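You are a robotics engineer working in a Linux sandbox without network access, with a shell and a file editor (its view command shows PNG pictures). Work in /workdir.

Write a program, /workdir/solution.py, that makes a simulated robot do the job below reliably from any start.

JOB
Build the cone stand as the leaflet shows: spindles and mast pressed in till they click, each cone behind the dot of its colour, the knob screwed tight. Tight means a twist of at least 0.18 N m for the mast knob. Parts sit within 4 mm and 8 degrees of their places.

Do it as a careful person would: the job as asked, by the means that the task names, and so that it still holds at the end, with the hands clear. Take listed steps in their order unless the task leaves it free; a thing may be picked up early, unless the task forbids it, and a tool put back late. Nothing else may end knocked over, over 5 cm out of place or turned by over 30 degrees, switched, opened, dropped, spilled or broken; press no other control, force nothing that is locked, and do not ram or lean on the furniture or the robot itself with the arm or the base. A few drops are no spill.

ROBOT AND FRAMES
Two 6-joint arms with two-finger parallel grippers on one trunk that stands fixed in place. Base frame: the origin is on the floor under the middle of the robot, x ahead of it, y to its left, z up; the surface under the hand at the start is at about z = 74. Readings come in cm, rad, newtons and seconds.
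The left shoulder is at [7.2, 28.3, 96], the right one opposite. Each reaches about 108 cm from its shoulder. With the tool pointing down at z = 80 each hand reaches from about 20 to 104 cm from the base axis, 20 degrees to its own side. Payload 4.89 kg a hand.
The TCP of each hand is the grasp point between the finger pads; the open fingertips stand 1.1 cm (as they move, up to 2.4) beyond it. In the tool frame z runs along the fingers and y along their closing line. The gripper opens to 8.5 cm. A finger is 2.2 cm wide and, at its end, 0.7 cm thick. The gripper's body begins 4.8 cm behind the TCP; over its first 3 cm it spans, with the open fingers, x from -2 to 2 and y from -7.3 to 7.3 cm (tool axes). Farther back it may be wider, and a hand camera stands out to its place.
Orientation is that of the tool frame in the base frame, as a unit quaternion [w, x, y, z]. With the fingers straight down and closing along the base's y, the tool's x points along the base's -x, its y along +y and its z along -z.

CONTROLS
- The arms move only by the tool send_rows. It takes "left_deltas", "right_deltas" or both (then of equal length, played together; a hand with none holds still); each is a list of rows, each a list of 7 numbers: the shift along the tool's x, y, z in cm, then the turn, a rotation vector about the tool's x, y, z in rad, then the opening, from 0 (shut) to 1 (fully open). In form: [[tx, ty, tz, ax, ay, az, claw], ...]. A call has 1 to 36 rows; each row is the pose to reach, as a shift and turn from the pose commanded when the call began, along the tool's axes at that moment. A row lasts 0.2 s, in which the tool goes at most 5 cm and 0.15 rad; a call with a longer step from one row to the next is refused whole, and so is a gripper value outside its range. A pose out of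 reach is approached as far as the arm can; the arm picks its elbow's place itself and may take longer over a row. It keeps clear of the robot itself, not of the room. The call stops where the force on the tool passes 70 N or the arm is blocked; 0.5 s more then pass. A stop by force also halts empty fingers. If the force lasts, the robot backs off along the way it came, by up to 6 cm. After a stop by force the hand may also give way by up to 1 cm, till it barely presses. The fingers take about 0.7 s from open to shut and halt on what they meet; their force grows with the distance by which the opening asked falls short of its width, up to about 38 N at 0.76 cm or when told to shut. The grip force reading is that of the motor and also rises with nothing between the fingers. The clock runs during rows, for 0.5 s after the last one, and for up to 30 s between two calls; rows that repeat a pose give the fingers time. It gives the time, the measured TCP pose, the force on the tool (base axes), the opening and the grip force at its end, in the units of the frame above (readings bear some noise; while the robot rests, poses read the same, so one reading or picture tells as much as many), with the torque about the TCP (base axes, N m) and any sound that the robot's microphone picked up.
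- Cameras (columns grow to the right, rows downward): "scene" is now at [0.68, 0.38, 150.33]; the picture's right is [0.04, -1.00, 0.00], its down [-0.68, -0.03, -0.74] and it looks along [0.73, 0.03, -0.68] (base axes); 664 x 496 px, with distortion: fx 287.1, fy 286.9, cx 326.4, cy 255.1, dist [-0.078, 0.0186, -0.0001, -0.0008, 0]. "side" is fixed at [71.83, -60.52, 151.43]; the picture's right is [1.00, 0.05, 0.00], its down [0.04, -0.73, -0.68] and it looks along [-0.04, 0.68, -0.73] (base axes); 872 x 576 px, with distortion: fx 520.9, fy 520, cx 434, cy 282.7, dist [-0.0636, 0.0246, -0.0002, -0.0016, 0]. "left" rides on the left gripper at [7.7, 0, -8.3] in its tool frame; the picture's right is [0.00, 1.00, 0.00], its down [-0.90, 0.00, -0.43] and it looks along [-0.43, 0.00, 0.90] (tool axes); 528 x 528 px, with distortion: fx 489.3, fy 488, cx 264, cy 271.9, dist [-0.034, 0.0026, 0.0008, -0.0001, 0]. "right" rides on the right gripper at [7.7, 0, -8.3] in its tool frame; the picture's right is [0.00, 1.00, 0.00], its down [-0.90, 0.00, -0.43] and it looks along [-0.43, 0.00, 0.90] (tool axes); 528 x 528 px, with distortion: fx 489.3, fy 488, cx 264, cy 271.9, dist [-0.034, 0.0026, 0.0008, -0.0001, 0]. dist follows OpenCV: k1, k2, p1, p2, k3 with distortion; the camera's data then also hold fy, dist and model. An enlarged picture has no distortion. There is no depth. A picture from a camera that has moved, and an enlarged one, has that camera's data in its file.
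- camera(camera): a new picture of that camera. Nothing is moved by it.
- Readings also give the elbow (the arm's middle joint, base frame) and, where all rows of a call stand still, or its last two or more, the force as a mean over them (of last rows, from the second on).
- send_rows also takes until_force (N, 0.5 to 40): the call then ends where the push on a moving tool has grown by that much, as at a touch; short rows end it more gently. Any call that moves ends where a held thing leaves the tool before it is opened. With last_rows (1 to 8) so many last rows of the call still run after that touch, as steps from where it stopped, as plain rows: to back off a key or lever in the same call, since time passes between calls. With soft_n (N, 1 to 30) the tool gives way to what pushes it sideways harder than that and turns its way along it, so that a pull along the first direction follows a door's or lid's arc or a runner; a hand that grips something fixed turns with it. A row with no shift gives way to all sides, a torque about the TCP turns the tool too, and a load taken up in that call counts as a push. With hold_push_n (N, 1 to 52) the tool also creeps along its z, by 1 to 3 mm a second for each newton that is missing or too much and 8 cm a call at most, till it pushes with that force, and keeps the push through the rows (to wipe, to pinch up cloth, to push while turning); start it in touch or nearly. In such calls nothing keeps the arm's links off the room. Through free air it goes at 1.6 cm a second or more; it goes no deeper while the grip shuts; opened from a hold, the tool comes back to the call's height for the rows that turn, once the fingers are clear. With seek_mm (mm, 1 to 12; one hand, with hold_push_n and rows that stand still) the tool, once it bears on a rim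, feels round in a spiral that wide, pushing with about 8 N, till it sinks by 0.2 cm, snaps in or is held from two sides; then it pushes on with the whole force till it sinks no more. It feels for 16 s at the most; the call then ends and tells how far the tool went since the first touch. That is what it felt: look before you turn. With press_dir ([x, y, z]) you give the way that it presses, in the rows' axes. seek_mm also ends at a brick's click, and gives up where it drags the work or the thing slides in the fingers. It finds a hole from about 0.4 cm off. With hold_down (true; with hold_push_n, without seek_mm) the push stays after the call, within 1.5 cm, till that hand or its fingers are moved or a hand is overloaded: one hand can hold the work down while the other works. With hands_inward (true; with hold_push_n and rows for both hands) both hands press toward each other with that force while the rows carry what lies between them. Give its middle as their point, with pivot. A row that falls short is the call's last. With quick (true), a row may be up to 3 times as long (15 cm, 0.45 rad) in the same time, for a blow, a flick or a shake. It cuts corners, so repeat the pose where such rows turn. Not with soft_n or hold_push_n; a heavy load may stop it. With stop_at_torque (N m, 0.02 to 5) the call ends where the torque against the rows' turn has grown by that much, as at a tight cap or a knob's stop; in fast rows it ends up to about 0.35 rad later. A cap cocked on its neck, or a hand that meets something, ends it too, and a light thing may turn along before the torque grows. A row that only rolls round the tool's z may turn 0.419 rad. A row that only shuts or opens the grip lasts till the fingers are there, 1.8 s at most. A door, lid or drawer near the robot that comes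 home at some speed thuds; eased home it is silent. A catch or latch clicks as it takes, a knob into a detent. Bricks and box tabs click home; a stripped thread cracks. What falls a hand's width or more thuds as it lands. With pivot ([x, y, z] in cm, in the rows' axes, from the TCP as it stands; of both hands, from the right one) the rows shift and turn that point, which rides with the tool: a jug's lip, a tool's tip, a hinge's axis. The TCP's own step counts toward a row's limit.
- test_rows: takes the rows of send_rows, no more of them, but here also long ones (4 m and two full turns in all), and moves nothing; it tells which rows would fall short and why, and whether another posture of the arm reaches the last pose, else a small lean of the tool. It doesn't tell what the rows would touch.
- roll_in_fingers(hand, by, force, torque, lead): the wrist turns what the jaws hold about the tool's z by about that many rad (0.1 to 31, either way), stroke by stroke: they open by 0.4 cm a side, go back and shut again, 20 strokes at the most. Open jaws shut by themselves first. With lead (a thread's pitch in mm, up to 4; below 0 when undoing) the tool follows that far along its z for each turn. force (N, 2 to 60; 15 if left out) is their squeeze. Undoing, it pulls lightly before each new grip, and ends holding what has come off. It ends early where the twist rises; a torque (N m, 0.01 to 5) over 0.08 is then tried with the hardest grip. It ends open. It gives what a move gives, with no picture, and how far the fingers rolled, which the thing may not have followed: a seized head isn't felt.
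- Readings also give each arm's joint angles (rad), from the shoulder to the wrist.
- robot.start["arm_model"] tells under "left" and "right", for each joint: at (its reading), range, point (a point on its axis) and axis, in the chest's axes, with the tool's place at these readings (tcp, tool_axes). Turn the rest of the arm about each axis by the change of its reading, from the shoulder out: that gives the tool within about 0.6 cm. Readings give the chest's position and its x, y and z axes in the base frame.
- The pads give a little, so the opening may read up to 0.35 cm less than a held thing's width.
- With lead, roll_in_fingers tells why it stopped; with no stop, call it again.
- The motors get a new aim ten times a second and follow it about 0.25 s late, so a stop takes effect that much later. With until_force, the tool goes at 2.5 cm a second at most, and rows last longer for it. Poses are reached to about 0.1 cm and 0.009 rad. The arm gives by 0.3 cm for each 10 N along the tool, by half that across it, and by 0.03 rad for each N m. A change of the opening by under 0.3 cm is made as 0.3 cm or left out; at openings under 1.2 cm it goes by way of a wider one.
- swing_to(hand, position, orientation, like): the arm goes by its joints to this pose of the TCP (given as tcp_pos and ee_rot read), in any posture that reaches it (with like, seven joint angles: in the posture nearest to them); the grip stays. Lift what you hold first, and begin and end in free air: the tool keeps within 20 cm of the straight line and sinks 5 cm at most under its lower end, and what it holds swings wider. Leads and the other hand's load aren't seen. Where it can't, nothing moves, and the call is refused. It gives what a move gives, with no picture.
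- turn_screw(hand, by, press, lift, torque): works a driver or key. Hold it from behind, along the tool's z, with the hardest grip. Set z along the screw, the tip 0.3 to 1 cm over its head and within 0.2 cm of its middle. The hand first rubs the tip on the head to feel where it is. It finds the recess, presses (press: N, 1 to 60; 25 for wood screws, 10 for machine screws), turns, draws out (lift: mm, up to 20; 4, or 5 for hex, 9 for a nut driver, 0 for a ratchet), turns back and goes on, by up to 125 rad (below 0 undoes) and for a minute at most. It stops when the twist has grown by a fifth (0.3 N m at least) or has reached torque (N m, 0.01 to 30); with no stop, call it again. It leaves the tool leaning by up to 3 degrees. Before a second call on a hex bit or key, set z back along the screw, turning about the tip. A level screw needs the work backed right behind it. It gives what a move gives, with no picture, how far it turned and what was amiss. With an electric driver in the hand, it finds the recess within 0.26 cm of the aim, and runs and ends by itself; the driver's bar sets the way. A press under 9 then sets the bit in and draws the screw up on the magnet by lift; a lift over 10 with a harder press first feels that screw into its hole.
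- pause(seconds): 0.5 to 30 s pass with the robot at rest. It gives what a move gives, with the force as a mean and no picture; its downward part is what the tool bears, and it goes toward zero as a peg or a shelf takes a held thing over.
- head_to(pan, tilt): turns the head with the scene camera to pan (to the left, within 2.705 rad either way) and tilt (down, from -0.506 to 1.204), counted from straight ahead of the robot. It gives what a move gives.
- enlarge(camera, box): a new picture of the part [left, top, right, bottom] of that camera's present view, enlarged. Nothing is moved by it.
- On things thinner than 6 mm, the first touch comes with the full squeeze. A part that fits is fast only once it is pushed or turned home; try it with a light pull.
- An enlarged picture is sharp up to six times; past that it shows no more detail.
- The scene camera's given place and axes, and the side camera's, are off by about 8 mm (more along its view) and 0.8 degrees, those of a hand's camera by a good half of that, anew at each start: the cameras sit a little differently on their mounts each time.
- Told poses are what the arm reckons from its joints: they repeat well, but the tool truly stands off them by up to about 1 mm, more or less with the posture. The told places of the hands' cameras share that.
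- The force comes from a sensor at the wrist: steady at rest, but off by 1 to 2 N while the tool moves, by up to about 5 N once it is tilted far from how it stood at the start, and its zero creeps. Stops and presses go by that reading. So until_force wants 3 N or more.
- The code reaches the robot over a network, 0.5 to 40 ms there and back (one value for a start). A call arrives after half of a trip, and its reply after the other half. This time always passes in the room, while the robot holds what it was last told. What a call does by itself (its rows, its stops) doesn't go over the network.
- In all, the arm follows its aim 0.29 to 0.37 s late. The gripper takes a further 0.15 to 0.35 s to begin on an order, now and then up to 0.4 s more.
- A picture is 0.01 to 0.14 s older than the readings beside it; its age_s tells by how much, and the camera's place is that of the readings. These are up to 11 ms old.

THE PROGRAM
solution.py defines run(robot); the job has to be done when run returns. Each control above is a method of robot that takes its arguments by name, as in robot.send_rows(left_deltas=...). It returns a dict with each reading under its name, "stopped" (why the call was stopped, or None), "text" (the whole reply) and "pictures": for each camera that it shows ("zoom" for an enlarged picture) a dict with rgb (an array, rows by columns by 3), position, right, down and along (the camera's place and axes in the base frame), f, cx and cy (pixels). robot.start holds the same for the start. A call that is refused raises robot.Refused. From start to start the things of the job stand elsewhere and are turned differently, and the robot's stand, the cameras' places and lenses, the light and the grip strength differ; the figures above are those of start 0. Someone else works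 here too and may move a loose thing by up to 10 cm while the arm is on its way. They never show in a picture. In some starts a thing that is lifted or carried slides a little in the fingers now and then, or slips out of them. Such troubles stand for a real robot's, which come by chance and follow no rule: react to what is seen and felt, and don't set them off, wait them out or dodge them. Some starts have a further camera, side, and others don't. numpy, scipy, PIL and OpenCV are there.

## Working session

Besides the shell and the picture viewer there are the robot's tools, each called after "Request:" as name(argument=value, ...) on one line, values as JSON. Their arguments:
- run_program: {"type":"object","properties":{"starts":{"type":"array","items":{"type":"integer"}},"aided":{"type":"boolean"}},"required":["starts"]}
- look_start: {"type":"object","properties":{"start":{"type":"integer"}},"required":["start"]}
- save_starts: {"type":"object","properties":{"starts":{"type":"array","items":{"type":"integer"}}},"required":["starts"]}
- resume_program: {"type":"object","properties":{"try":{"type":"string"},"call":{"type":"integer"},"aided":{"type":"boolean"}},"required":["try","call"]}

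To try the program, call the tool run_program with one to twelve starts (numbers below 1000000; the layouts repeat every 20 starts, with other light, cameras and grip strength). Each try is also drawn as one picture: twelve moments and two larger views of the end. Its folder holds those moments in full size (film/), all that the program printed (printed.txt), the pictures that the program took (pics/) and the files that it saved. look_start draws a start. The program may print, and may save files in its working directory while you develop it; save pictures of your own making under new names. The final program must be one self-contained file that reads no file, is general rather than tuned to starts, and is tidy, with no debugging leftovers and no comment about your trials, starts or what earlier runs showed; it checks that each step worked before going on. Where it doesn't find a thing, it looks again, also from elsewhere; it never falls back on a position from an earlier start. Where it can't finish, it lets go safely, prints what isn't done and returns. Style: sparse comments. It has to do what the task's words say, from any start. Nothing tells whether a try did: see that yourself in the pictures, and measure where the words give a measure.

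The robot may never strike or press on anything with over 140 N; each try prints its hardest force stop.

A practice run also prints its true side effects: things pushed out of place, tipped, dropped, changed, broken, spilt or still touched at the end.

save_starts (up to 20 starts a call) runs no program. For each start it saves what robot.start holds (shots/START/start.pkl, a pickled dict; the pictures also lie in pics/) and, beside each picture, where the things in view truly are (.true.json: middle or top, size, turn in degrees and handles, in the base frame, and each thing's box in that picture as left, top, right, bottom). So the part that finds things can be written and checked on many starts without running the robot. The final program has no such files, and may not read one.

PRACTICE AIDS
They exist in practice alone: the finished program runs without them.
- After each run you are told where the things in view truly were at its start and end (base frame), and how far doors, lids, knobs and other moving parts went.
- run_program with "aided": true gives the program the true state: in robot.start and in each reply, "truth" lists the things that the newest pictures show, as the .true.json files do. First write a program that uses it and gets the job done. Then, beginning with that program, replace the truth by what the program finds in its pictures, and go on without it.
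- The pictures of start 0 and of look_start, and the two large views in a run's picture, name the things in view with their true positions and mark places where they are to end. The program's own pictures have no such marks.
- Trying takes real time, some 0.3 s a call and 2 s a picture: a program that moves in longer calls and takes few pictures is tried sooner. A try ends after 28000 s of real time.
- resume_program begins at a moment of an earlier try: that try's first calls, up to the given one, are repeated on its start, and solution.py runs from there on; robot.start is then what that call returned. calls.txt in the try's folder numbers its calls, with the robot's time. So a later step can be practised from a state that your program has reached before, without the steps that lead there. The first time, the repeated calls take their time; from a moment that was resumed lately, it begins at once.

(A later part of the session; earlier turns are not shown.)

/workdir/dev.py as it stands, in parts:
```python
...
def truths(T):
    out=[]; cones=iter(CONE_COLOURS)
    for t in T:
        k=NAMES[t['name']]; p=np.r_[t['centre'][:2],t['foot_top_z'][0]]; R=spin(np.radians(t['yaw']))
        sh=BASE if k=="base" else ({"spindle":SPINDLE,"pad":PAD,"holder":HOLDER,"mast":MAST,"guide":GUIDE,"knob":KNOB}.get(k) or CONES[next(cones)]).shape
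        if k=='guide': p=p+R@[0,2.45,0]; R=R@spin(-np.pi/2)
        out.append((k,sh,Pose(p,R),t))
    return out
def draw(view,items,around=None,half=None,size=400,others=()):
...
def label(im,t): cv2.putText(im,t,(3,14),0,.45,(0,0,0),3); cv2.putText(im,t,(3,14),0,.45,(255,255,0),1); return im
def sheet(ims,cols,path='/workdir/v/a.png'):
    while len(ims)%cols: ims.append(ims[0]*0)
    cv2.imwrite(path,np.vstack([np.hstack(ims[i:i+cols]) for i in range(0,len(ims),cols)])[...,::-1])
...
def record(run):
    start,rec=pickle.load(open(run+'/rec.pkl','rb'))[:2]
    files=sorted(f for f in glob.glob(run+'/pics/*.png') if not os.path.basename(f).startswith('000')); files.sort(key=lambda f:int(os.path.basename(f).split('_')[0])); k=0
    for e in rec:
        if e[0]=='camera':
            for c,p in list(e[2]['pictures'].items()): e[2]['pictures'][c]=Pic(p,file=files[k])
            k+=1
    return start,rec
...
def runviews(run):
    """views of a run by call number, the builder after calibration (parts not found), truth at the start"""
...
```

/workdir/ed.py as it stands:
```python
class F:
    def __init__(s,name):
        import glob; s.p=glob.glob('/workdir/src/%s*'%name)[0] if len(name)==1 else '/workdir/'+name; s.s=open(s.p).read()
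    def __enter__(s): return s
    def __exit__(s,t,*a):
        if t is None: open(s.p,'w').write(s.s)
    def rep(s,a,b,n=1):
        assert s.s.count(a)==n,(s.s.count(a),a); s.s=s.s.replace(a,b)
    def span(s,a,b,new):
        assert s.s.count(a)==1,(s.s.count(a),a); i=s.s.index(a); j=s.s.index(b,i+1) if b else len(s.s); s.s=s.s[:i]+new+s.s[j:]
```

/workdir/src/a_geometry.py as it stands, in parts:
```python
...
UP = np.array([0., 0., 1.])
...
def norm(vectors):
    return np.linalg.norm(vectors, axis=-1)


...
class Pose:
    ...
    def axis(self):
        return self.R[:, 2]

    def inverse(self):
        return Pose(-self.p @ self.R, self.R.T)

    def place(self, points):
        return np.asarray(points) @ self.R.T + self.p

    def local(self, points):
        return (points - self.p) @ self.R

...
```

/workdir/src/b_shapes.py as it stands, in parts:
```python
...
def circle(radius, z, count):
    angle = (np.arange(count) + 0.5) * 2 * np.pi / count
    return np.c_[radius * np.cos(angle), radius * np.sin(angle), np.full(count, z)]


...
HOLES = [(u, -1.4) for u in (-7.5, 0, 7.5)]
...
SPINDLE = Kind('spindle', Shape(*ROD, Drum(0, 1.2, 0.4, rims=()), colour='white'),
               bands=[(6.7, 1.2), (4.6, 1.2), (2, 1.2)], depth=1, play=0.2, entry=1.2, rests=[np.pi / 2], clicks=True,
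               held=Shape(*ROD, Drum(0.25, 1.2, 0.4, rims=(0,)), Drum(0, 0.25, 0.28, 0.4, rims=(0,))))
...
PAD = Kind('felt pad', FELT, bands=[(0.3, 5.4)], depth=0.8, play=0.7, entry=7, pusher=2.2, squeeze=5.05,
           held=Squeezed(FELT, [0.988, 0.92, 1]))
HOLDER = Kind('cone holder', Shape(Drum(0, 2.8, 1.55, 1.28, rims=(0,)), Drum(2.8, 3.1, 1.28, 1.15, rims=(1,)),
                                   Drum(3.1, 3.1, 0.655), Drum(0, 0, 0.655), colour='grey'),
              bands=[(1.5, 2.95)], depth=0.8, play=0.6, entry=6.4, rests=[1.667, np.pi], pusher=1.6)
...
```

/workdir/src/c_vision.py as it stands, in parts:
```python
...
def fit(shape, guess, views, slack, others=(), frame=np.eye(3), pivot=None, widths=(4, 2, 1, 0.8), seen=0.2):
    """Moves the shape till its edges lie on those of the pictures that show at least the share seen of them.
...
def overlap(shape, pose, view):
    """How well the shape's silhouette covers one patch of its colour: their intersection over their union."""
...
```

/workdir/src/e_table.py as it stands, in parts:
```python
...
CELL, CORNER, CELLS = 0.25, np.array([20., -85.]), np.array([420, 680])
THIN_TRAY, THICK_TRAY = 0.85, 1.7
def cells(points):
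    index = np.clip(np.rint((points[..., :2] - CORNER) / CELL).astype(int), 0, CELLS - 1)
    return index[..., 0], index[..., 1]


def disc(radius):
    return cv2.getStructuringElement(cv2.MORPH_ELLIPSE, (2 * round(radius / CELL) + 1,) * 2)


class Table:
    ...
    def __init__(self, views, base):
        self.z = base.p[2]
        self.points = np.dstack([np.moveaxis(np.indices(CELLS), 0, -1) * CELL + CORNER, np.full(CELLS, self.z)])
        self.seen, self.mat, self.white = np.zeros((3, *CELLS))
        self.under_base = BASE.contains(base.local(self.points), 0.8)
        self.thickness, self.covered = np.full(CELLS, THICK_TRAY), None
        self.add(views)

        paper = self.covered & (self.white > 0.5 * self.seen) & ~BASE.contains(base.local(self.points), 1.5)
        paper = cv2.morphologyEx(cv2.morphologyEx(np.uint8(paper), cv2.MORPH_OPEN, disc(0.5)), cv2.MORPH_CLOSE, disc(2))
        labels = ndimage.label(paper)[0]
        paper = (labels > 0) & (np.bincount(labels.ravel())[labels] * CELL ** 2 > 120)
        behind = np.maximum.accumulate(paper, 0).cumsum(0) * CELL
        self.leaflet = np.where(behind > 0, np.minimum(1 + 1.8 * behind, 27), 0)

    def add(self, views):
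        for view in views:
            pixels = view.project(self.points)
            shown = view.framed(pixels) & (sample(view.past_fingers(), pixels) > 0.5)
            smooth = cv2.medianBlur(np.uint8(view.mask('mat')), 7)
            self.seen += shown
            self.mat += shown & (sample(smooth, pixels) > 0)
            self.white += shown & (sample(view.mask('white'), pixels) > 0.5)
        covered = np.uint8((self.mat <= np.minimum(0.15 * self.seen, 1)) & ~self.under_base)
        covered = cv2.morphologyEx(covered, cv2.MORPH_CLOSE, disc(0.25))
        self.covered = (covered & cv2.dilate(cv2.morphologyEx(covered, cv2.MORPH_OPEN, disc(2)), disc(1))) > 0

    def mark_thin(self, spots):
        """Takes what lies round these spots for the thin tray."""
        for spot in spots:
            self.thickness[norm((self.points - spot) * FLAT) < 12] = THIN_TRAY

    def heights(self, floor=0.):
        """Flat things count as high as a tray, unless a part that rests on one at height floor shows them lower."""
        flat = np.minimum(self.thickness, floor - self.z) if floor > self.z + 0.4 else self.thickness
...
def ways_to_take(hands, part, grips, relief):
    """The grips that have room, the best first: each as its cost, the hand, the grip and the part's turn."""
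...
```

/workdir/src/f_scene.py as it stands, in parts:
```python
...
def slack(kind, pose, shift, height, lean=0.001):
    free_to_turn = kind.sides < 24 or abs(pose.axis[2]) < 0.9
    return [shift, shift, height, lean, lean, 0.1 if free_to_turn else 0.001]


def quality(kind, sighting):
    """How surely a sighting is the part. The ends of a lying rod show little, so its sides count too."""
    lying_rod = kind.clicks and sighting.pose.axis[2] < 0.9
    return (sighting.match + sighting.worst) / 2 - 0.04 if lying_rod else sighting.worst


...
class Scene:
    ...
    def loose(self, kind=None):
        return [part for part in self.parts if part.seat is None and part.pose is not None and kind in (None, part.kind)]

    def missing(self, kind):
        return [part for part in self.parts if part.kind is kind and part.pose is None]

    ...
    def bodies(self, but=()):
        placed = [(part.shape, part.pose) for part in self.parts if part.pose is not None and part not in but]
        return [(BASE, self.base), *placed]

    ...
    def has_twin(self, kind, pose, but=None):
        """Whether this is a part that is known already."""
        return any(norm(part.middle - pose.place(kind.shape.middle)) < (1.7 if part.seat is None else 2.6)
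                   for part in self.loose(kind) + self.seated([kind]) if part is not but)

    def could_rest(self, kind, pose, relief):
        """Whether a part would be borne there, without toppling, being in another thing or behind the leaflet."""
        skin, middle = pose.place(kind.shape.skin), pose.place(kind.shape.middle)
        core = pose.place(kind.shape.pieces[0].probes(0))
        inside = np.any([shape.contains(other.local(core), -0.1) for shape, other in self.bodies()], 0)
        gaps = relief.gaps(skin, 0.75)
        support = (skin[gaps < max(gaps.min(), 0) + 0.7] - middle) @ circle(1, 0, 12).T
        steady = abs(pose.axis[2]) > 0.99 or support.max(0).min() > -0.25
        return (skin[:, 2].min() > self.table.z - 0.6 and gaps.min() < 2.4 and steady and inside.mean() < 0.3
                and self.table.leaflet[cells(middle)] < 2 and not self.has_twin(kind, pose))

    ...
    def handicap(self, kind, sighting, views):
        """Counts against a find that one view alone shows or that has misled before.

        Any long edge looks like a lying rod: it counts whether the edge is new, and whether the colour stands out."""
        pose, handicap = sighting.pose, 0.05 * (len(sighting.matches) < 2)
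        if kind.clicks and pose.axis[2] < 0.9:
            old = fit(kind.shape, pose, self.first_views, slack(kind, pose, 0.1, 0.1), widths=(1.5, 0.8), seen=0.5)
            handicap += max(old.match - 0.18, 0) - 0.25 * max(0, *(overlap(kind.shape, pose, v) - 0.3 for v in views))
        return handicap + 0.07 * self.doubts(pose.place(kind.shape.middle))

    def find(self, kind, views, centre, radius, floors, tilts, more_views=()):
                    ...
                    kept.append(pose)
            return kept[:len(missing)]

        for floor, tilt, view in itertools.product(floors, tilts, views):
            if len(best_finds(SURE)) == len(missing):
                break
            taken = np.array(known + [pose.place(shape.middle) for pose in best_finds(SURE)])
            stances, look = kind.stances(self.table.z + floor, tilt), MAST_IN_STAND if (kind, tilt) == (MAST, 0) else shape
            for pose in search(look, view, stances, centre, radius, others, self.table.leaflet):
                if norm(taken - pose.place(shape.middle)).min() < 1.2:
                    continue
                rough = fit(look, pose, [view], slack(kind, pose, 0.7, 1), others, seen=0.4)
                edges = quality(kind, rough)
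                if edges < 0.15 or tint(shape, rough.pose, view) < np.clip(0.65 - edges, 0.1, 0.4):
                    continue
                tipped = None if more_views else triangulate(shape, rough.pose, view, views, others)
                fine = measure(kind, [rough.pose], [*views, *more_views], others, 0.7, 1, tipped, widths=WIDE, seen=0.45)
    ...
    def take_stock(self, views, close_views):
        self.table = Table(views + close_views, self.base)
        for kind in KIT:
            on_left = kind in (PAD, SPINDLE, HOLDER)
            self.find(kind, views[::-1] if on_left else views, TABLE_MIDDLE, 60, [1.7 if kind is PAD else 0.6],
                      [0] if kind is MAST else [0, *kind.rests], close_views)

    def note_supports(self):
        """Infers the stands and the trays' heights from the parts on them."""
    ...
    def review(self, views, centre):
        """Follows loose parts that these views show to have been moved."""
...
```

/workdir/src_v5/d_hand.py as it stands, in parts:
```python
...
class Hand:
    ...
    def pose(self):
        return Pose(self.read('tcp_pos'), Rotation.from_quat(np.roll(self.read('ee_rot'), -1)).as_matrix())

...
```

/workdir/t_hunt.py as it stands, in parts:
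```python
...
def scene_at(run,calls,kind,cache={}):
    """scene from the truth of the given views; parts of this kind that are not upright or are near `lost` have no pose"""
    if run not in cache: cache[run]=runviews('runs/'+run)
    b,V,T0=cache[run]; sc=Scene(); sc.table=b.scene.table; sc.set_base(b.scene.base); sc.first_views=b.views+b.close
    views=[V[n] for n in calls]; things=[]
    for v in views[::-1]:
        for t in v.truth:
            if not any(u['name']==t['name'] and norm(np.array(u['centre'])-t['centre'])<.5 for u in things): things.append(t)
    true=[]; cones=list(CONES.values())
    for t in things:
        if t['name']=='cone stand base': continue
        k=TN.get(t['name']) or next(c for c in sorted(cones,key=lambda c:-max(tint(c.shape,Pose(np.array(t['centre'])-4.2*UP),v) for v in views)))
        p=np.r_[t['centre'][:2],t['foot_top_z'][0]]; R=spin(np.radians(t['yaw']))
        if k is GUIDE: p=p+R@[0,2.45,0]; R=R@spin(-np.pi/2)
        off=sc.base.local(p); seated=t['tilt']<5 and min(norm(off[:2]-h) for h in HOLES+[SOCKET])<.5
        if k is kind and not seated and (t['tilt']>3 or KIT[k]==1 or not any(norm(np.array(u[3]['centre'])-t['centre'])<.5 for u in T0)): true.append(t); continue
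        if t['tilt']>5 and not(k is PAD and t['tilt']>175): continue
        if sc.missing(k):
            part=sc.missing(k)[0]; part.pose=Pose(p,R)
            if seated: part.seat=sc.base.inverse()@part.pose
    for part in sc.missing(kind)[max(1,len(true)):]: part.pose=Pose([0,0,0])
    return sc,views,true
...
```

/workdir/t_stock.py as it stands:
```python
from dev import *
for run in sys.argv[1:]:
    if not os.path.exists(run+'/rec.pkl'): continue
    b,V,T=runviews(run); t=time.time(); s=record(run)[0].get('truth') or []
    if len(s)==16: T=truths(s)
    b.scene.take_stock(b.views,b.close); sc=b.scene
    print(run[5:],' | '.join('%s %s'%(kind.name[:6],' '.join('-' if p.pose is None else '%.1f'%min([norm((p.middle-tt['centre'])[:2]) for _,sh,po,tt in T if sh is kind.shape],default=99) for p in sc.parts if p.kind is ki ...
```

```bash
cd /workdir && cat > t_z4.py <<'E'
from t_hunt import *
import dev
ims=[]
for run,kind in (('024_start15',SPINDLE),('026_start56',HOLDER),('025_start53',SPINDLE)):
    b,V,T=runviews('runs/'+run); s=record('runs/'+run)[0].get('truth') or []
    if len(s)==16: T=truths(s)
    sc=b.scene; out=[]
    def DBG(k,view,rough,fine,ok):
        if k is not kind or not ok: return
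        m=fine.pose.place(k.shape.middle); d=min(norm((m-tt['centre'])[:2]) for _,sh,po,tt in T if sh is k.shape)
        sco=(quality(k,rough)+2*quality(k,fine))/3-sc.handicap(k,fine,b.views)
        out.append((sco,'s%.2f r%.2f/%.2f f%.2f/%.2f n%d d%.1f ax%.2f iou%s %s'%(sco,rough.match,rough.worst,fine.match,fine.worst,len(fine.matches),d,fine.pose.axis[2],np.array([overlap(k.shape,fine.pose,v) for v in b.views]).round(2),m.round(1)),view,fine.pose,d))
    dev.DBG=DBG; sc.take_stock(b.views,b.close); out.sort(key=lambda o:-o[0]); print(run)
    for o in out[:9]: print('  ',o[1])
    for o in [o for o in out if o[4]>3][:1]+[o for o in out if o[4]<1][-1:]: ims.append(draw(o[2],[(kind.shape,o[3])],o[3].p,9,300))
sheet(ims,6)
E
OMP_NUM_THREADS=1 python3 t_z4.py
```

```text
024_start15
   s0.47 r0.69/0.54 f0.37/0.30 n2 d38.2 ax0.00 iou[0.   0.   0.65 0.   0.   0.  ] [115.7  38.9  75.5]
   s0.43 r0.53/0.45 f0.47/0.41 n2 d0.3 ax1.00 iou[0.   0.   0.77 0.57 0.   0.  ] [77.3 40.1 78.7]
   s0.40 r0.51/0.48 f0.39/0.36 n2 d0.2 ax1.00 iou[0.   0.   0.82 0.78 0.   0.  ] [68.9 40.2 78.6]
   s0.36 r0.67/0.46 f0.50/0.31 n2 d0.1 ax1.00 iou[0.   0.   0.85 0.81 0.   0.  ] [60.4 40.2 78.6]
   s0.33 r0.35/0.34 f0.24/0.20 n2 d3.6 ax0.00 iou[0.   0.   0.16 0.76 0.   0.  ] [72.4 41.4 75.7]
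   s0.33 r0.37/0.29 f0.23/0.21 n2 d3.5 ax-0.00 iou[0.   0.   0.16 0.77 0.   0.  ] [72.3 41.4 75.9]
   s0.32 r0.40/0.35 f0.50/0.31 n2 d0.1 ax1.00 iou[0.   0.   0.85 0.81 0.   0.  ] [60.4 40.2 78.6]
   s0.29 r0.46/0.28 f0.41/0.22 n9 d22.6 ax-0.00 iou[0.   0.   0.02 0.06 0.02 0.01] [88.4 20.5 74.6]
   s0.29 r0.46/0.27 f0.41/0.22 n9 d22.6 ax-0.00 iou[0.   0.   0.02 0.06 0.02 0.01] [88.4 20.5 74.6]
026_start56
   s0.51 r0.77/0.72 f0.52/0.40 n3 d0.2 ax1.00 iou[0.   0.   0.57 0.76 0.   0.  ] [64.1 28.  77.3]
   s0.49 r0.80/0.74 f0.44/0.37 n2 d33.6 ax-0.10 iou[0.   0.   0.27 0.   0.   0.  ] [114.5  34.8  75.9]
   s0.47 r0.63/0.57 f0.51/0.42 n4 d0.4 ax-0.10 iou[0.   0.   0.68 0.82 0.   0.  ] [81.2 29.6 75.2]
   s0.47 r0.62/0.56 f0.51/0.42 n4 d0.4 ax-0.10 iou[0.   0.   0.68 0.82 0.   0.  ] [81.2 29.6 75.2]
   s0.46 r0.62/0.55 f0.50/0.42 n4 d0.4 ax-0.10 iou[0.   0.   0.68 0.82 0.   0.  ] [81.2 29.6 75.2]
   s0.44 r0.57/0.53 f0.52/0.40 n3 d0.2 ax1.00 iou[0.   0.   0.58 0.76 0.   0.  ] [64.1 28.  77.3]
   s0.37 r0.58/0.52 f0.36/0.30 n2 d0.3 ax-0.10 iou[0.   0.   0.94 0.78 0.   0.  ] [61.  40.2 75. ]
   s0.37 r0.57/0.52 f0.36/0.30 n2 d0.3 ax-0.10 iou[0.   0.   0.94 0.78 0.   0.  ] [61.  40.2 75. ]
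   s0.37 r0.55/0.49 f0.36/0.30 n2 d0.3 ax-0.10 iou[0.   0.   0.94 0.78 0.   0.  ] [61.  40.2 75. ]
025_start53
   s0.35 r0.67/0.57 f0.47/0.25 n2 d0.1 ax1.00 iou[0.   0.   0.79 0.8  0.   0.  ] [62.8 38.9 78.6]
   s0.33 r0.48/0.43 f0.36/0.28 n2 d0.3 ax1.00 iou[0.   0.   0.74 0.75 0.   0.  ] [79.6 39.1 78.8]
   s0.30 r0.36/0.34 f0.29/0.21 n3 d0.2 ax0.00 iou[0.   0.   0.5  0.17 0.   0.  ] [80.  39.3 75.9]
   s0.30 r0.37/0.35 f0.29/0.21 n3 d0.2 ax0.00 iou[0.   0.   0.5  0.17 0.   0.  ] [80.  39.3 75.9]
   s0.28 r0.38/0.31 f0.37/0.27 n2 d0.3 ax1.00 iou[0.   0.   0.75 0.75 0.   0.  ] [79.5 39.1 78.8]
   s0.28 r0.43/0.35 f0.37/0.19 n7 d18.6 ax0.00 iou[0.   0.   0.02 0.07 0.02 0.13] [89.  23.1 74.9]
   s0.27 r0.47/0.42 f0.34/0.15 n7 d18.9 ax-0.00 iou[0.   0.   0.03 0.07 0.02 0.2 ] [89.6 23.1 74.3]
   s0.27 r0.38/0.35 f0.31/0.26 n5 d17.6 ax0.00 iou[0.   0.   0.02 0.06 0.01 0.14] [89.  24.3 74.9]
   s0.27 r0.29/0.26 f0.19/0.14 n2 d3.3 ax0.00 iou[0.   0.   0.2  0.74 0.   0.  ] [74.5 39.9 75.9]
```

View /workdir/v/a.png

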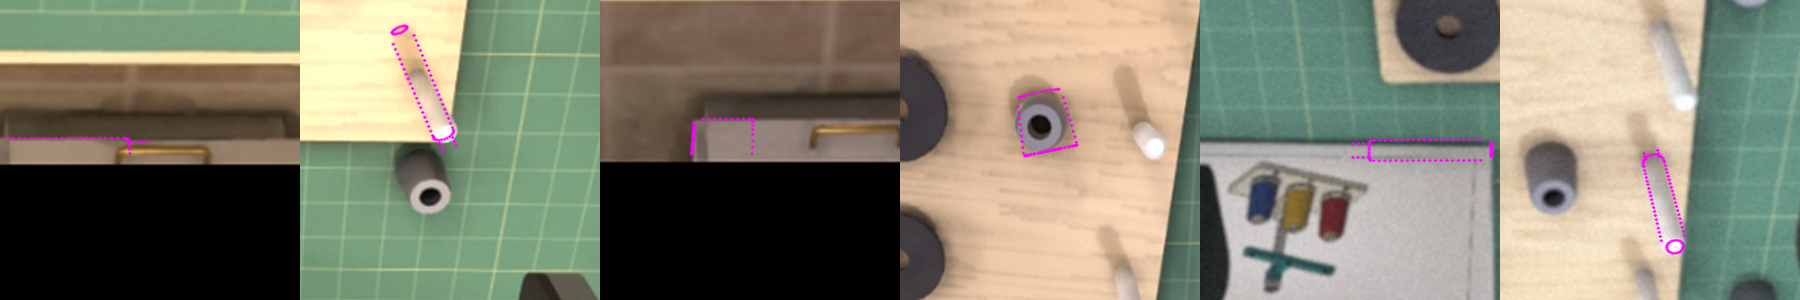

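```bash
cd /workdir && cat > t_z5.py <<'E'
from dev import *
ims=[]
for run in '024_start15 026_start56 025_start53 027_start68 027_start62 026_start50 024_start19 025_start48'.split():
    b,V,T=runviews('runs/'+run); t=b.scene.table
    mat=cv2.morphologyEx(np.uint8(t.mat>.5*t.seen),cv2.MORPH_OPEN,disc(1.5))
    hull=cv2.fillConvexPoly(np.zeros_like(mat),cv2.convexHull(cv2.findNonZero(mat)),1)
    im=np.dstack([(t.seen>0)*80+(t.leaflet>0)*120,mat*160+hull*60,t.covered*100]).astype(np.uint8)
    for _,sh,po,tt in T: i,j=cells(np.array(tt['centre'])); cv2.circle(im,(int(j),int(i)),4,(255,255,255),-1)
    ims.append(label(cv2.resize(im[::-1,::-1].copy(),(400,247),interpolation=cv2.INTER_AREA),run))
sheet(ims,4)
E
OMP_NUM_THREADS=1 python3 t_z5.py
```

```text
(no output)
```

View /workdir/v/a.png

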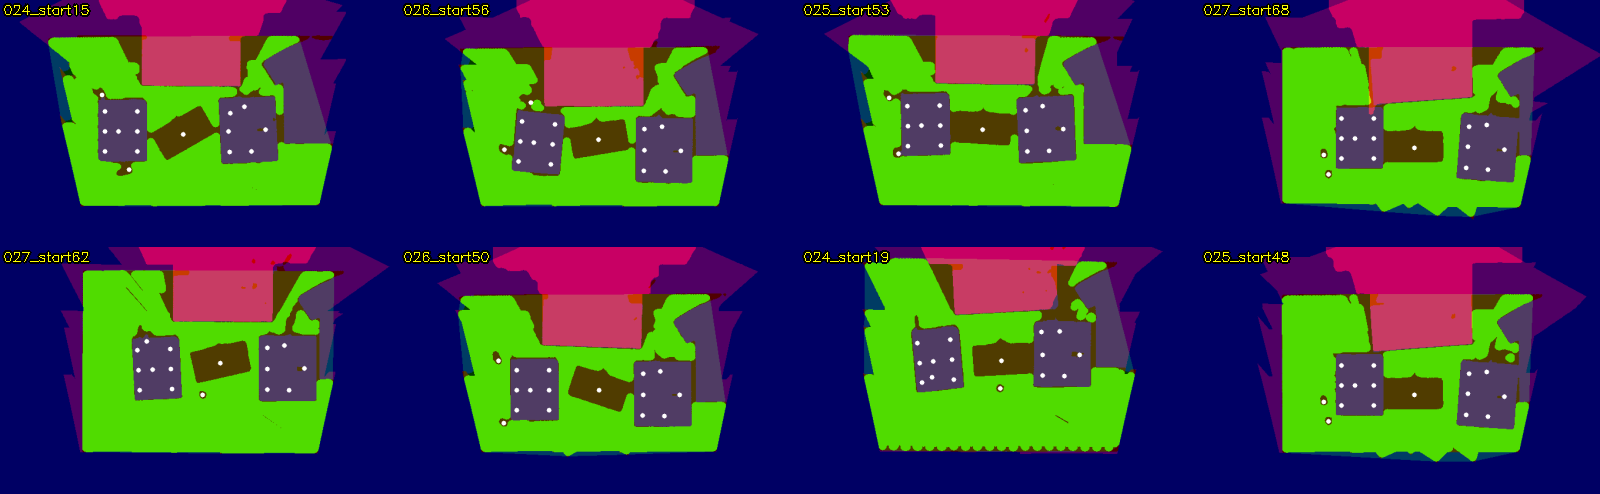

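View /workdir/start0/pics/000_side.png

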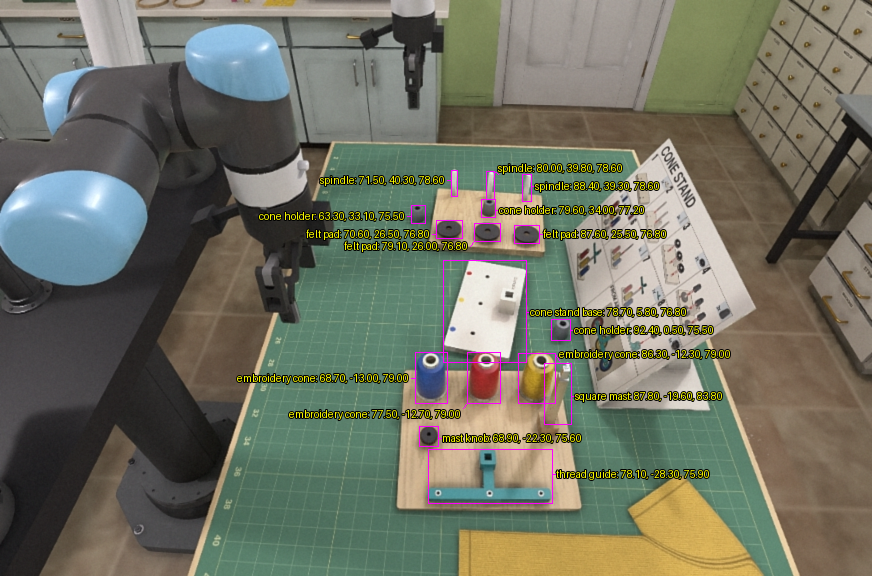

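```bash
cd /workdir && python3 - <<'E'
from ed import F
with F('e') as f:
    f.rep("self.thickness, self.covered = np.full(CELLS, THICK_TRAY), None","self.thickness, self.covered, self.top = np.full(CELLS, THICK_TRAY), None, None")
    f.rep('''disc(2)), disc(1))) > 0
''','''disc(2)), disc(1))) > 0
        bare = cv2.morphologyEx(np.uint8(self.mat > 0.5 * self.seen), cv2.MORPH_OPEN, disc(1.5))
        self.top = cv2.dilate(cv2.fillConvexPoly(bare, cv2.convexHull(cv2.findNonZero(bare)), 1), disc(2))

    @property
    def barred(self):
        """Above 0 where no part can be: behind the leaflet's foot and off the table."""
        return np.where(self.top, self.leaflet, np.inf)
''')
with F('f') as f:
    f.rep("others, self.table.leaflet):","others, self.table.barred):")
    f.rep("self.table.leaflet[cells(middle)] < 2","self.table.barred[cells(middle)] < 2")
    f.rep("without toppling, being in another thing or behind the leaflet.","without toppling or being in another thing.")
    f.rep('''            handicap += max(old.match - 0.18, 0) - 0.25 * max(0, *(overlap(kind.shape, pose, v) - 0.3 for v in views))
''','''            stands_out = sorted(overlap(kind.shape, pose, view) for view in views)[-2]
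            handicap += max(old.match - 0.18, 0) - 0.25 * max(stands_out - 0.3, 0)
''')
with F('t_hunt.py') as f:
    f.rep("    true=[]; cones","    sc.table.add(views); true=[]; cones")
E
export OMP_NUM_THREADS=1 OPENBLAS_NUM_THREADS=1
(python3 t_stock.py runs/024_* runs/025_* > cal/s0.txt 2>&1;  python3 t_hunt.py 0 1 2 5 6 7 13 14 15 16 17 18 >> cal/s0.txt 2>&1 ) & python3 t_stock.py runs/026_* runs/027_* > cal/s1.txt 2>&1; wait; cat cal/s0.txt cal/s1.txt
```

```text
024_start1 red co 0.1 | yellow 0.0 | blue c 0.1 | mast 0.0 | felt p 0.1 0.1 0.1 | spindl 0.1 0.1 0.1 | cone h 0.0 0.0 0.0 | thread 0.1 | knob 0.1 10s
024_start15 red co 0.2 | yellow 0.3 | blue c 0.2 | mast 0.2 | felt p 0.2 0.2 0.2 | spindl 0.3 0.2 0.1 | cone h 0.2 0.3 0.2 | thread 0.1 | knob 0.2 25s
024_start17 red co 0.0 | yellow 0.0 | blue c 0.1 | mast 0.1 | felt p 0.1 0.0 0.1 | spindl 0.1 0.1 0.1 | cone h 0.1 0.1 0.1 | thread 0.1 | knob 0.1 9s
024_start19 red co 0.2 | yellow 0.3 | blue c 0.2 | mast 0.1 | felt p 0.3 0.2 0.3 | spindl 0.2 0.2 0.2 | cone h 0.1 0.2 0.1 | thread 0.1 | knob 0.1 20s
025_start42 red co 0.1 | yellow 0.1 | blue c 0.1 | mast 0.1 | felt p 0.0 0.0 0.0 | spindl 0.1 0.1 0.0 | cone h 0.1 0.1 0.0 | thread 0.1 | knob 0.1 9s
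025_start43 red co 0.1 | yellow 0.1 | blue c 0.2 | mast 0.1 | felt p 0.1 0.2 0.1 | spindl 0.0 0.1 0.0 | cone h 0.2 0.2 0.1 | thread 0.1 | knob 0.1 10s
025_start48 red co 0.1 | yellow 0.2 | blue c 0.1 | mast 0.1 | felt p 0.2 0.1 0.2 | spindl 0.2 0.1 0.2 | cone h 0.1 0.1 0.1 | thread 0.1 | knob 0.2 17s
025_start51 red co 0.1 | yellow 0.2 | blue c 0.1 | mast 0.3 | felt p 0.1 0.1 0.1 | spindl 0.1 0.1 0.2 | cone h 0.1 0.1 0.0 | thread 0.1 | knob 0.1 22s
025_start53 red co 0.2 | yellow 0.2 | blue c 0.1 | mast 0.7 | felt p 0.1 0.1 0.1 | spindl 0.1 0.3 - | cone h 0.1 0.2 0.0 | thread 0.0 | knob 0.1 33s
0 020_start10 mast tilt [90] [0.25] 13s
       T s0.42 r0.55/0.25 f0.50/0.22 n2 d0.2 ax-0.00  |  F s0.30 r0.44/0.21 f0.40/0.11 n2 d2.1 ax-0.00  F s0.30 r0.44/0.21 f0.41/0.11 n2 d2.1 ax-0.00
1 020_start6 mast tilt [90] [0.1] 12s
       T s0.37 r0.55/0.30 f0.55/0.27 n2 d0.1 ax0.00  |  F s0.27 r0.45/0.40 f0.37/0.15 n2 d2.1 ax0.00  F s0.27 r0.45/0.39 f0.37/0.15 n2 d2.1 ax0.00
2 020_start6 mast tilt [90] [0.11] 9s
       T s0.37 r0.59/0.28 f0.53/0.27 n2 d0.1 ax0.00  |  F s0.17 r0.23/0.21 f0.18/0.14 n2 d19.3 ax1.00  F s0.13 r0.21/0.18 f0.14/0.11 n2 d18.6 ax1.00
5 020_start10 spindle tilt [108] [0.53] 4s
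       T s0.41 r0.60/0.26 f0.58/0.33 n2 d0.5 ax-0.40  |  F s0.31 r0.58/0.56 f0.53/0.39 n2 d15.9 ax-0.00  F s0.31 r0.58/0.56 f0.53/0.39 n2 d15.9 ax-0.00
6 020_start10 spindle tilt [110] [None] 5s
       T s0.29 r0.41/0.27 f0.35/0.26 n2 d1.2 ax-0.00  |  F s0.22 r0.44/0.26 f0.45/0.27 n1 d27.1 ax-0.00  F s0.21 r0.36/0.14 f0.31/0.14 n2 d2.1 ax0.00
7 020_start6 spindle tilt [90] [None] 5s
       |  F s0.22 r0.34/0.24 f0.30/0.21 n2 d19.1 ax0.99  F s0.22 r0.38/0.28 f0.25/0.18 n2 d15.3 ax1.00
13 027_start73 spindle tilt [90] [0.2] 4s
       T s0.36 r0.32/0.20 f0.43/0.13 n2 d0.2 ax0.00  |  F s-0.04 r0.38/0.13 f0.35/0.10 n2 d25.4 ax-0.00  F s-0.04 r0.37/0.14 f0.35/0.11 n2 d25.4 ax-0.00
14 027_start73 spindle tilt [90] [None] 3s
       |  F s0.23 r0.39/0.11 f0.40/0.15 n1 d2.0 ax0.00  F s-0.10 r0.36/0.09 f0.36/0.09 n1 d24.9 ax0.00
15 027_start63 thread guide tilt [9] [0.15] 8s
       T s0.35 r0.38/0.29 f0.51/0.38 n2 d0.2 ax0.99  |  F s0.01 r0.31/0.18 f0.00/0.00 n0 d5.2 ax1.00
16 027_start62 knob tilt [57] [None] 1s
       T s0.25 r0.35/0.30 f0.35/0.30 n1 d1.1 ax1.00  |
17 027_start68 spindle tilt [91] [None] 4s
       |  F s0.18 r0.27/0.15 f0.31/0.20 n2 d10.7 ax0.99  F s0.12 r0.29/0.18 f0.15/0.09 n2 d15.3 ax1.00
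18 027_start69 knob tilt [180] [0.13] 1s
       T s0.47 r0.62/0.53 f0.52/0.44 n2 d0.2 ax-1.00  |  F s0.16 r0.24/0.22 f0.17/0.13 n2 d2.3 ax0.00  F s0.16 r0.23/0.22 f0.16/0.13 n2 d24.8 ax-0.00
026_start44 red co 0.1 | yellow 0.1 | blue c 0.1 | mast 0.0 | felt p 0.1 0.1 0.1 | spindl 0.0 0.0 0.1 | cone h 0.1 0.1 0.1 | thread 0.0 | knob 0.1 10s
026_start46 red co 0.0 | yellow 0.1 | blue c 0.1 | mast 0.1 | felt p 0.1 0.1 0.1 | spindl 0.0 0.1 0.5 | cone h 0.1 0.1 0.1 | thread 0.0 | knob 0.1 9s
026_start47 red co 0.0 | yellow 0.1 | blue c 0.0 | mast 0.7 | felt p 0.1 0.2 0.1 | spindl 0.1 0.0 0.0 | cone h 0.1 0.1 0.1 | thread 0.0 | knob 0.1 9s
026_start49 red co 0.1 | yellow 0.1 | blue c 0.0 | mast 0.0 | felt p 0.0 0.0 0.1 | spindl 0.1 0.1 0.1 | cone h 0.1 0.1 0.1 | thread 0.0 | knob 0.0 9s
026_start50 red co 0.1 | yellow 0.2 | blue c 0.1 | mast 0.7 | felt p 0.2 0.2 0.2 | spindl 0.3 0.0 0.1 | cone h 0.1 0.1 0.2 | thread 0.1 | knob 0.2 35s
026_start56 red co 0.2 | yellow 0.3 | blue c 0.1 | mast 0.1 | felt p 0.3 0.2 0.2 | spindl 0.5 0.2 0.5 | cone h 0.2 0.4 0.3 | thread 0.1 | knob 0.0 35s
027_start62 red co 0.1 | yellow 0.1 | blue c 0.1 | mast 0.8 | felt p 0.1 0.1 0.1 | spindl 0.1 0.1 0.1 | cone h 0.1 0.1 0.1 | thread 0.2 | knob 0.1 17s
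027_start63 red co 0.1 | yellow 0.2 | blue c 0.1 | mast 0.1 | felt p 0.1 0.1 0.1 | spindl 0.2 0.2 0.1 | cone h 0.1 0.1 0.0 | thread 0.1 | knob 0.1 10s
027_start68 red co 0.0 | yellow 0.1 | blue c 0.1 | mast 0.1 | felt p 0.1 0.1 0.1 | spindl 0.1 0.1 0.2 | cone h 0.1 0.1 0.0 | thread 0.1 | knob 0.2 10s
027_start69 red co 0.1 | yellow 0.2 | blue c 0.1 | mast 0.0 | felt p 0.1 0.1 0.1 | spindl 0.1 0.1 0.1 | cone h 0.0 0.1 0.0 | thread 0.0 | knob 0.1 9s
027_start73 red co 0.1 | yellow 0.1 | blue c 0.1 | mast 0.1 | felt p 0.1 0.1 0.1 | spindl 0.2 0.1 0.1 | cone h 0.0 0.1 0.1 | thread 0.1 | knob 0.1 10s
027_start78 red co 0.1 | yellow 0.1 | blue c 0.1 | mast 0.2 | felt p 0.0 0.1 0.0 | spindl 0.0 0.0 0.1 | cone h 0.1 0.1 0.1 | thread 0.1 | knob 0.0 27s
```

View /workdir/v/a.png

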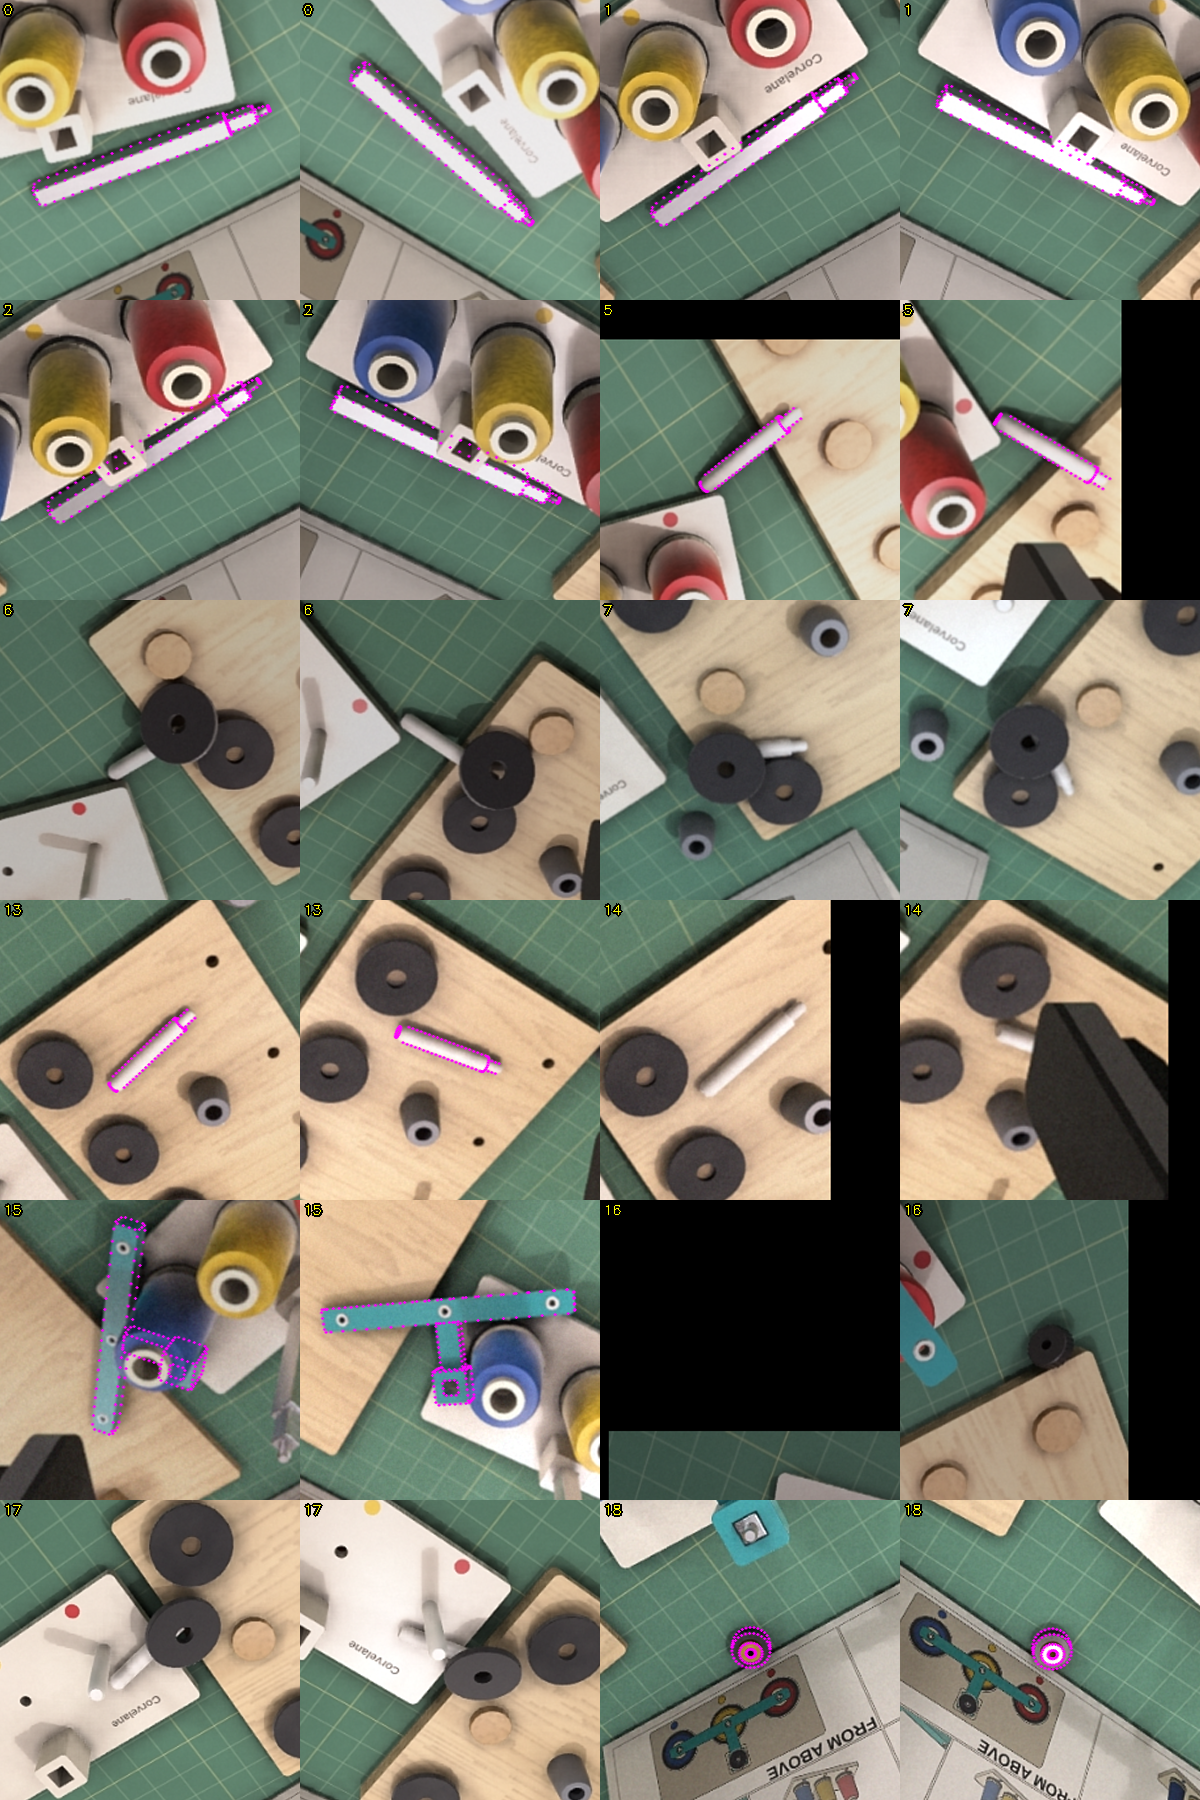

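```bash
cd /workdir && cat > t_z6.py <<'E'
from t_hunt import *
import dev
dev.DBG=lambda *a:None
ims=[]
for run,calls in (('020_start10',(84,86)),('020_start6',(96,98)),('027_start68',(75,77))):
    b,V,T=runviews('runs/'+run); sc=b.scene; sc.__class__=Scene; del sc.take_stock; sc.take_stock(b.views,b.close); sc.note_supports(); sc.first_views=b.views+b.close
    views=[V[n] for n in calls]; tr=[t for v in views for t in v.truth]
    for p in sc.loose(SPINDLE):
        if min(norm(p.middle-t['centre']) for t in tr if t['name']=='spindle')>1: p.pose=None
    for t in tr:
        off=sc.base.local(np.array(t['centre']))
        if t['name']=='spindle' and t['tilt']<3 and min(norm(off[:2]-h) for h in HOLES)<.5 and not sc.has_twin(SPINDLE,Pose(np.array(t['centre'])-4.1*UP)):
            p=sc.missing(SPINDLE)[0]; p.pose=Pose(np.array(t['centre'])-4.1*UP); p.seat=sc.base.inverse()@p.pose
    c=np.array([t for t in tr if t['name']=='spindle' and t['tilt']>30][0]['centre'])
    old={p:p.pose for p in sc.parts}; t0=time.time(); sc.review(views,c+[0,5,0]); print(run,'%.0fs'%(time.time()-t0),[(t['centre'],t['tilt']) for t in views[0].truth if t['name']=='felt pad'])
    for p in sc.parts:
        if p.kind is PAD:
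            s=fit(p.shape,old[p],views,slack(PAD,old[p],.3,.3),sc.bodies(but=[p]),seen=.6)
            print('   ',p.pose is not old[p],p.pose and (p.middle,p.pose.axis),'oldfit %.2f/%.2f n%d'%(s.match,s.worst,len(s.matches)),p.pose and [round(w[0],1) for w in b.ways_to_take(p)[:3]])
    ims+=[draw(v,[(p.shape,p.pose) for p in sc.loose(PAD)],c,11,400) for v in views]
sheet(ims,4)
E
OMP_NUM_THREADS=1 python3 t_z6.py
```

```text
Traceback (most recent call last):
  File "/workdir/t_z6.py", line 6, in <module>
    b,V,T=runviews('runs/'+run); sc=b.scene; sc.__class__=Scene; del sc.take_stock; sc.take_stock(b.views,b.close); sc.note_supports(); sc.first_views=b.views+b.close
                                                                     ^^^^^^^^^^^^^
AttributeError: 'Scene' object has no attribute 'take_stock'
```

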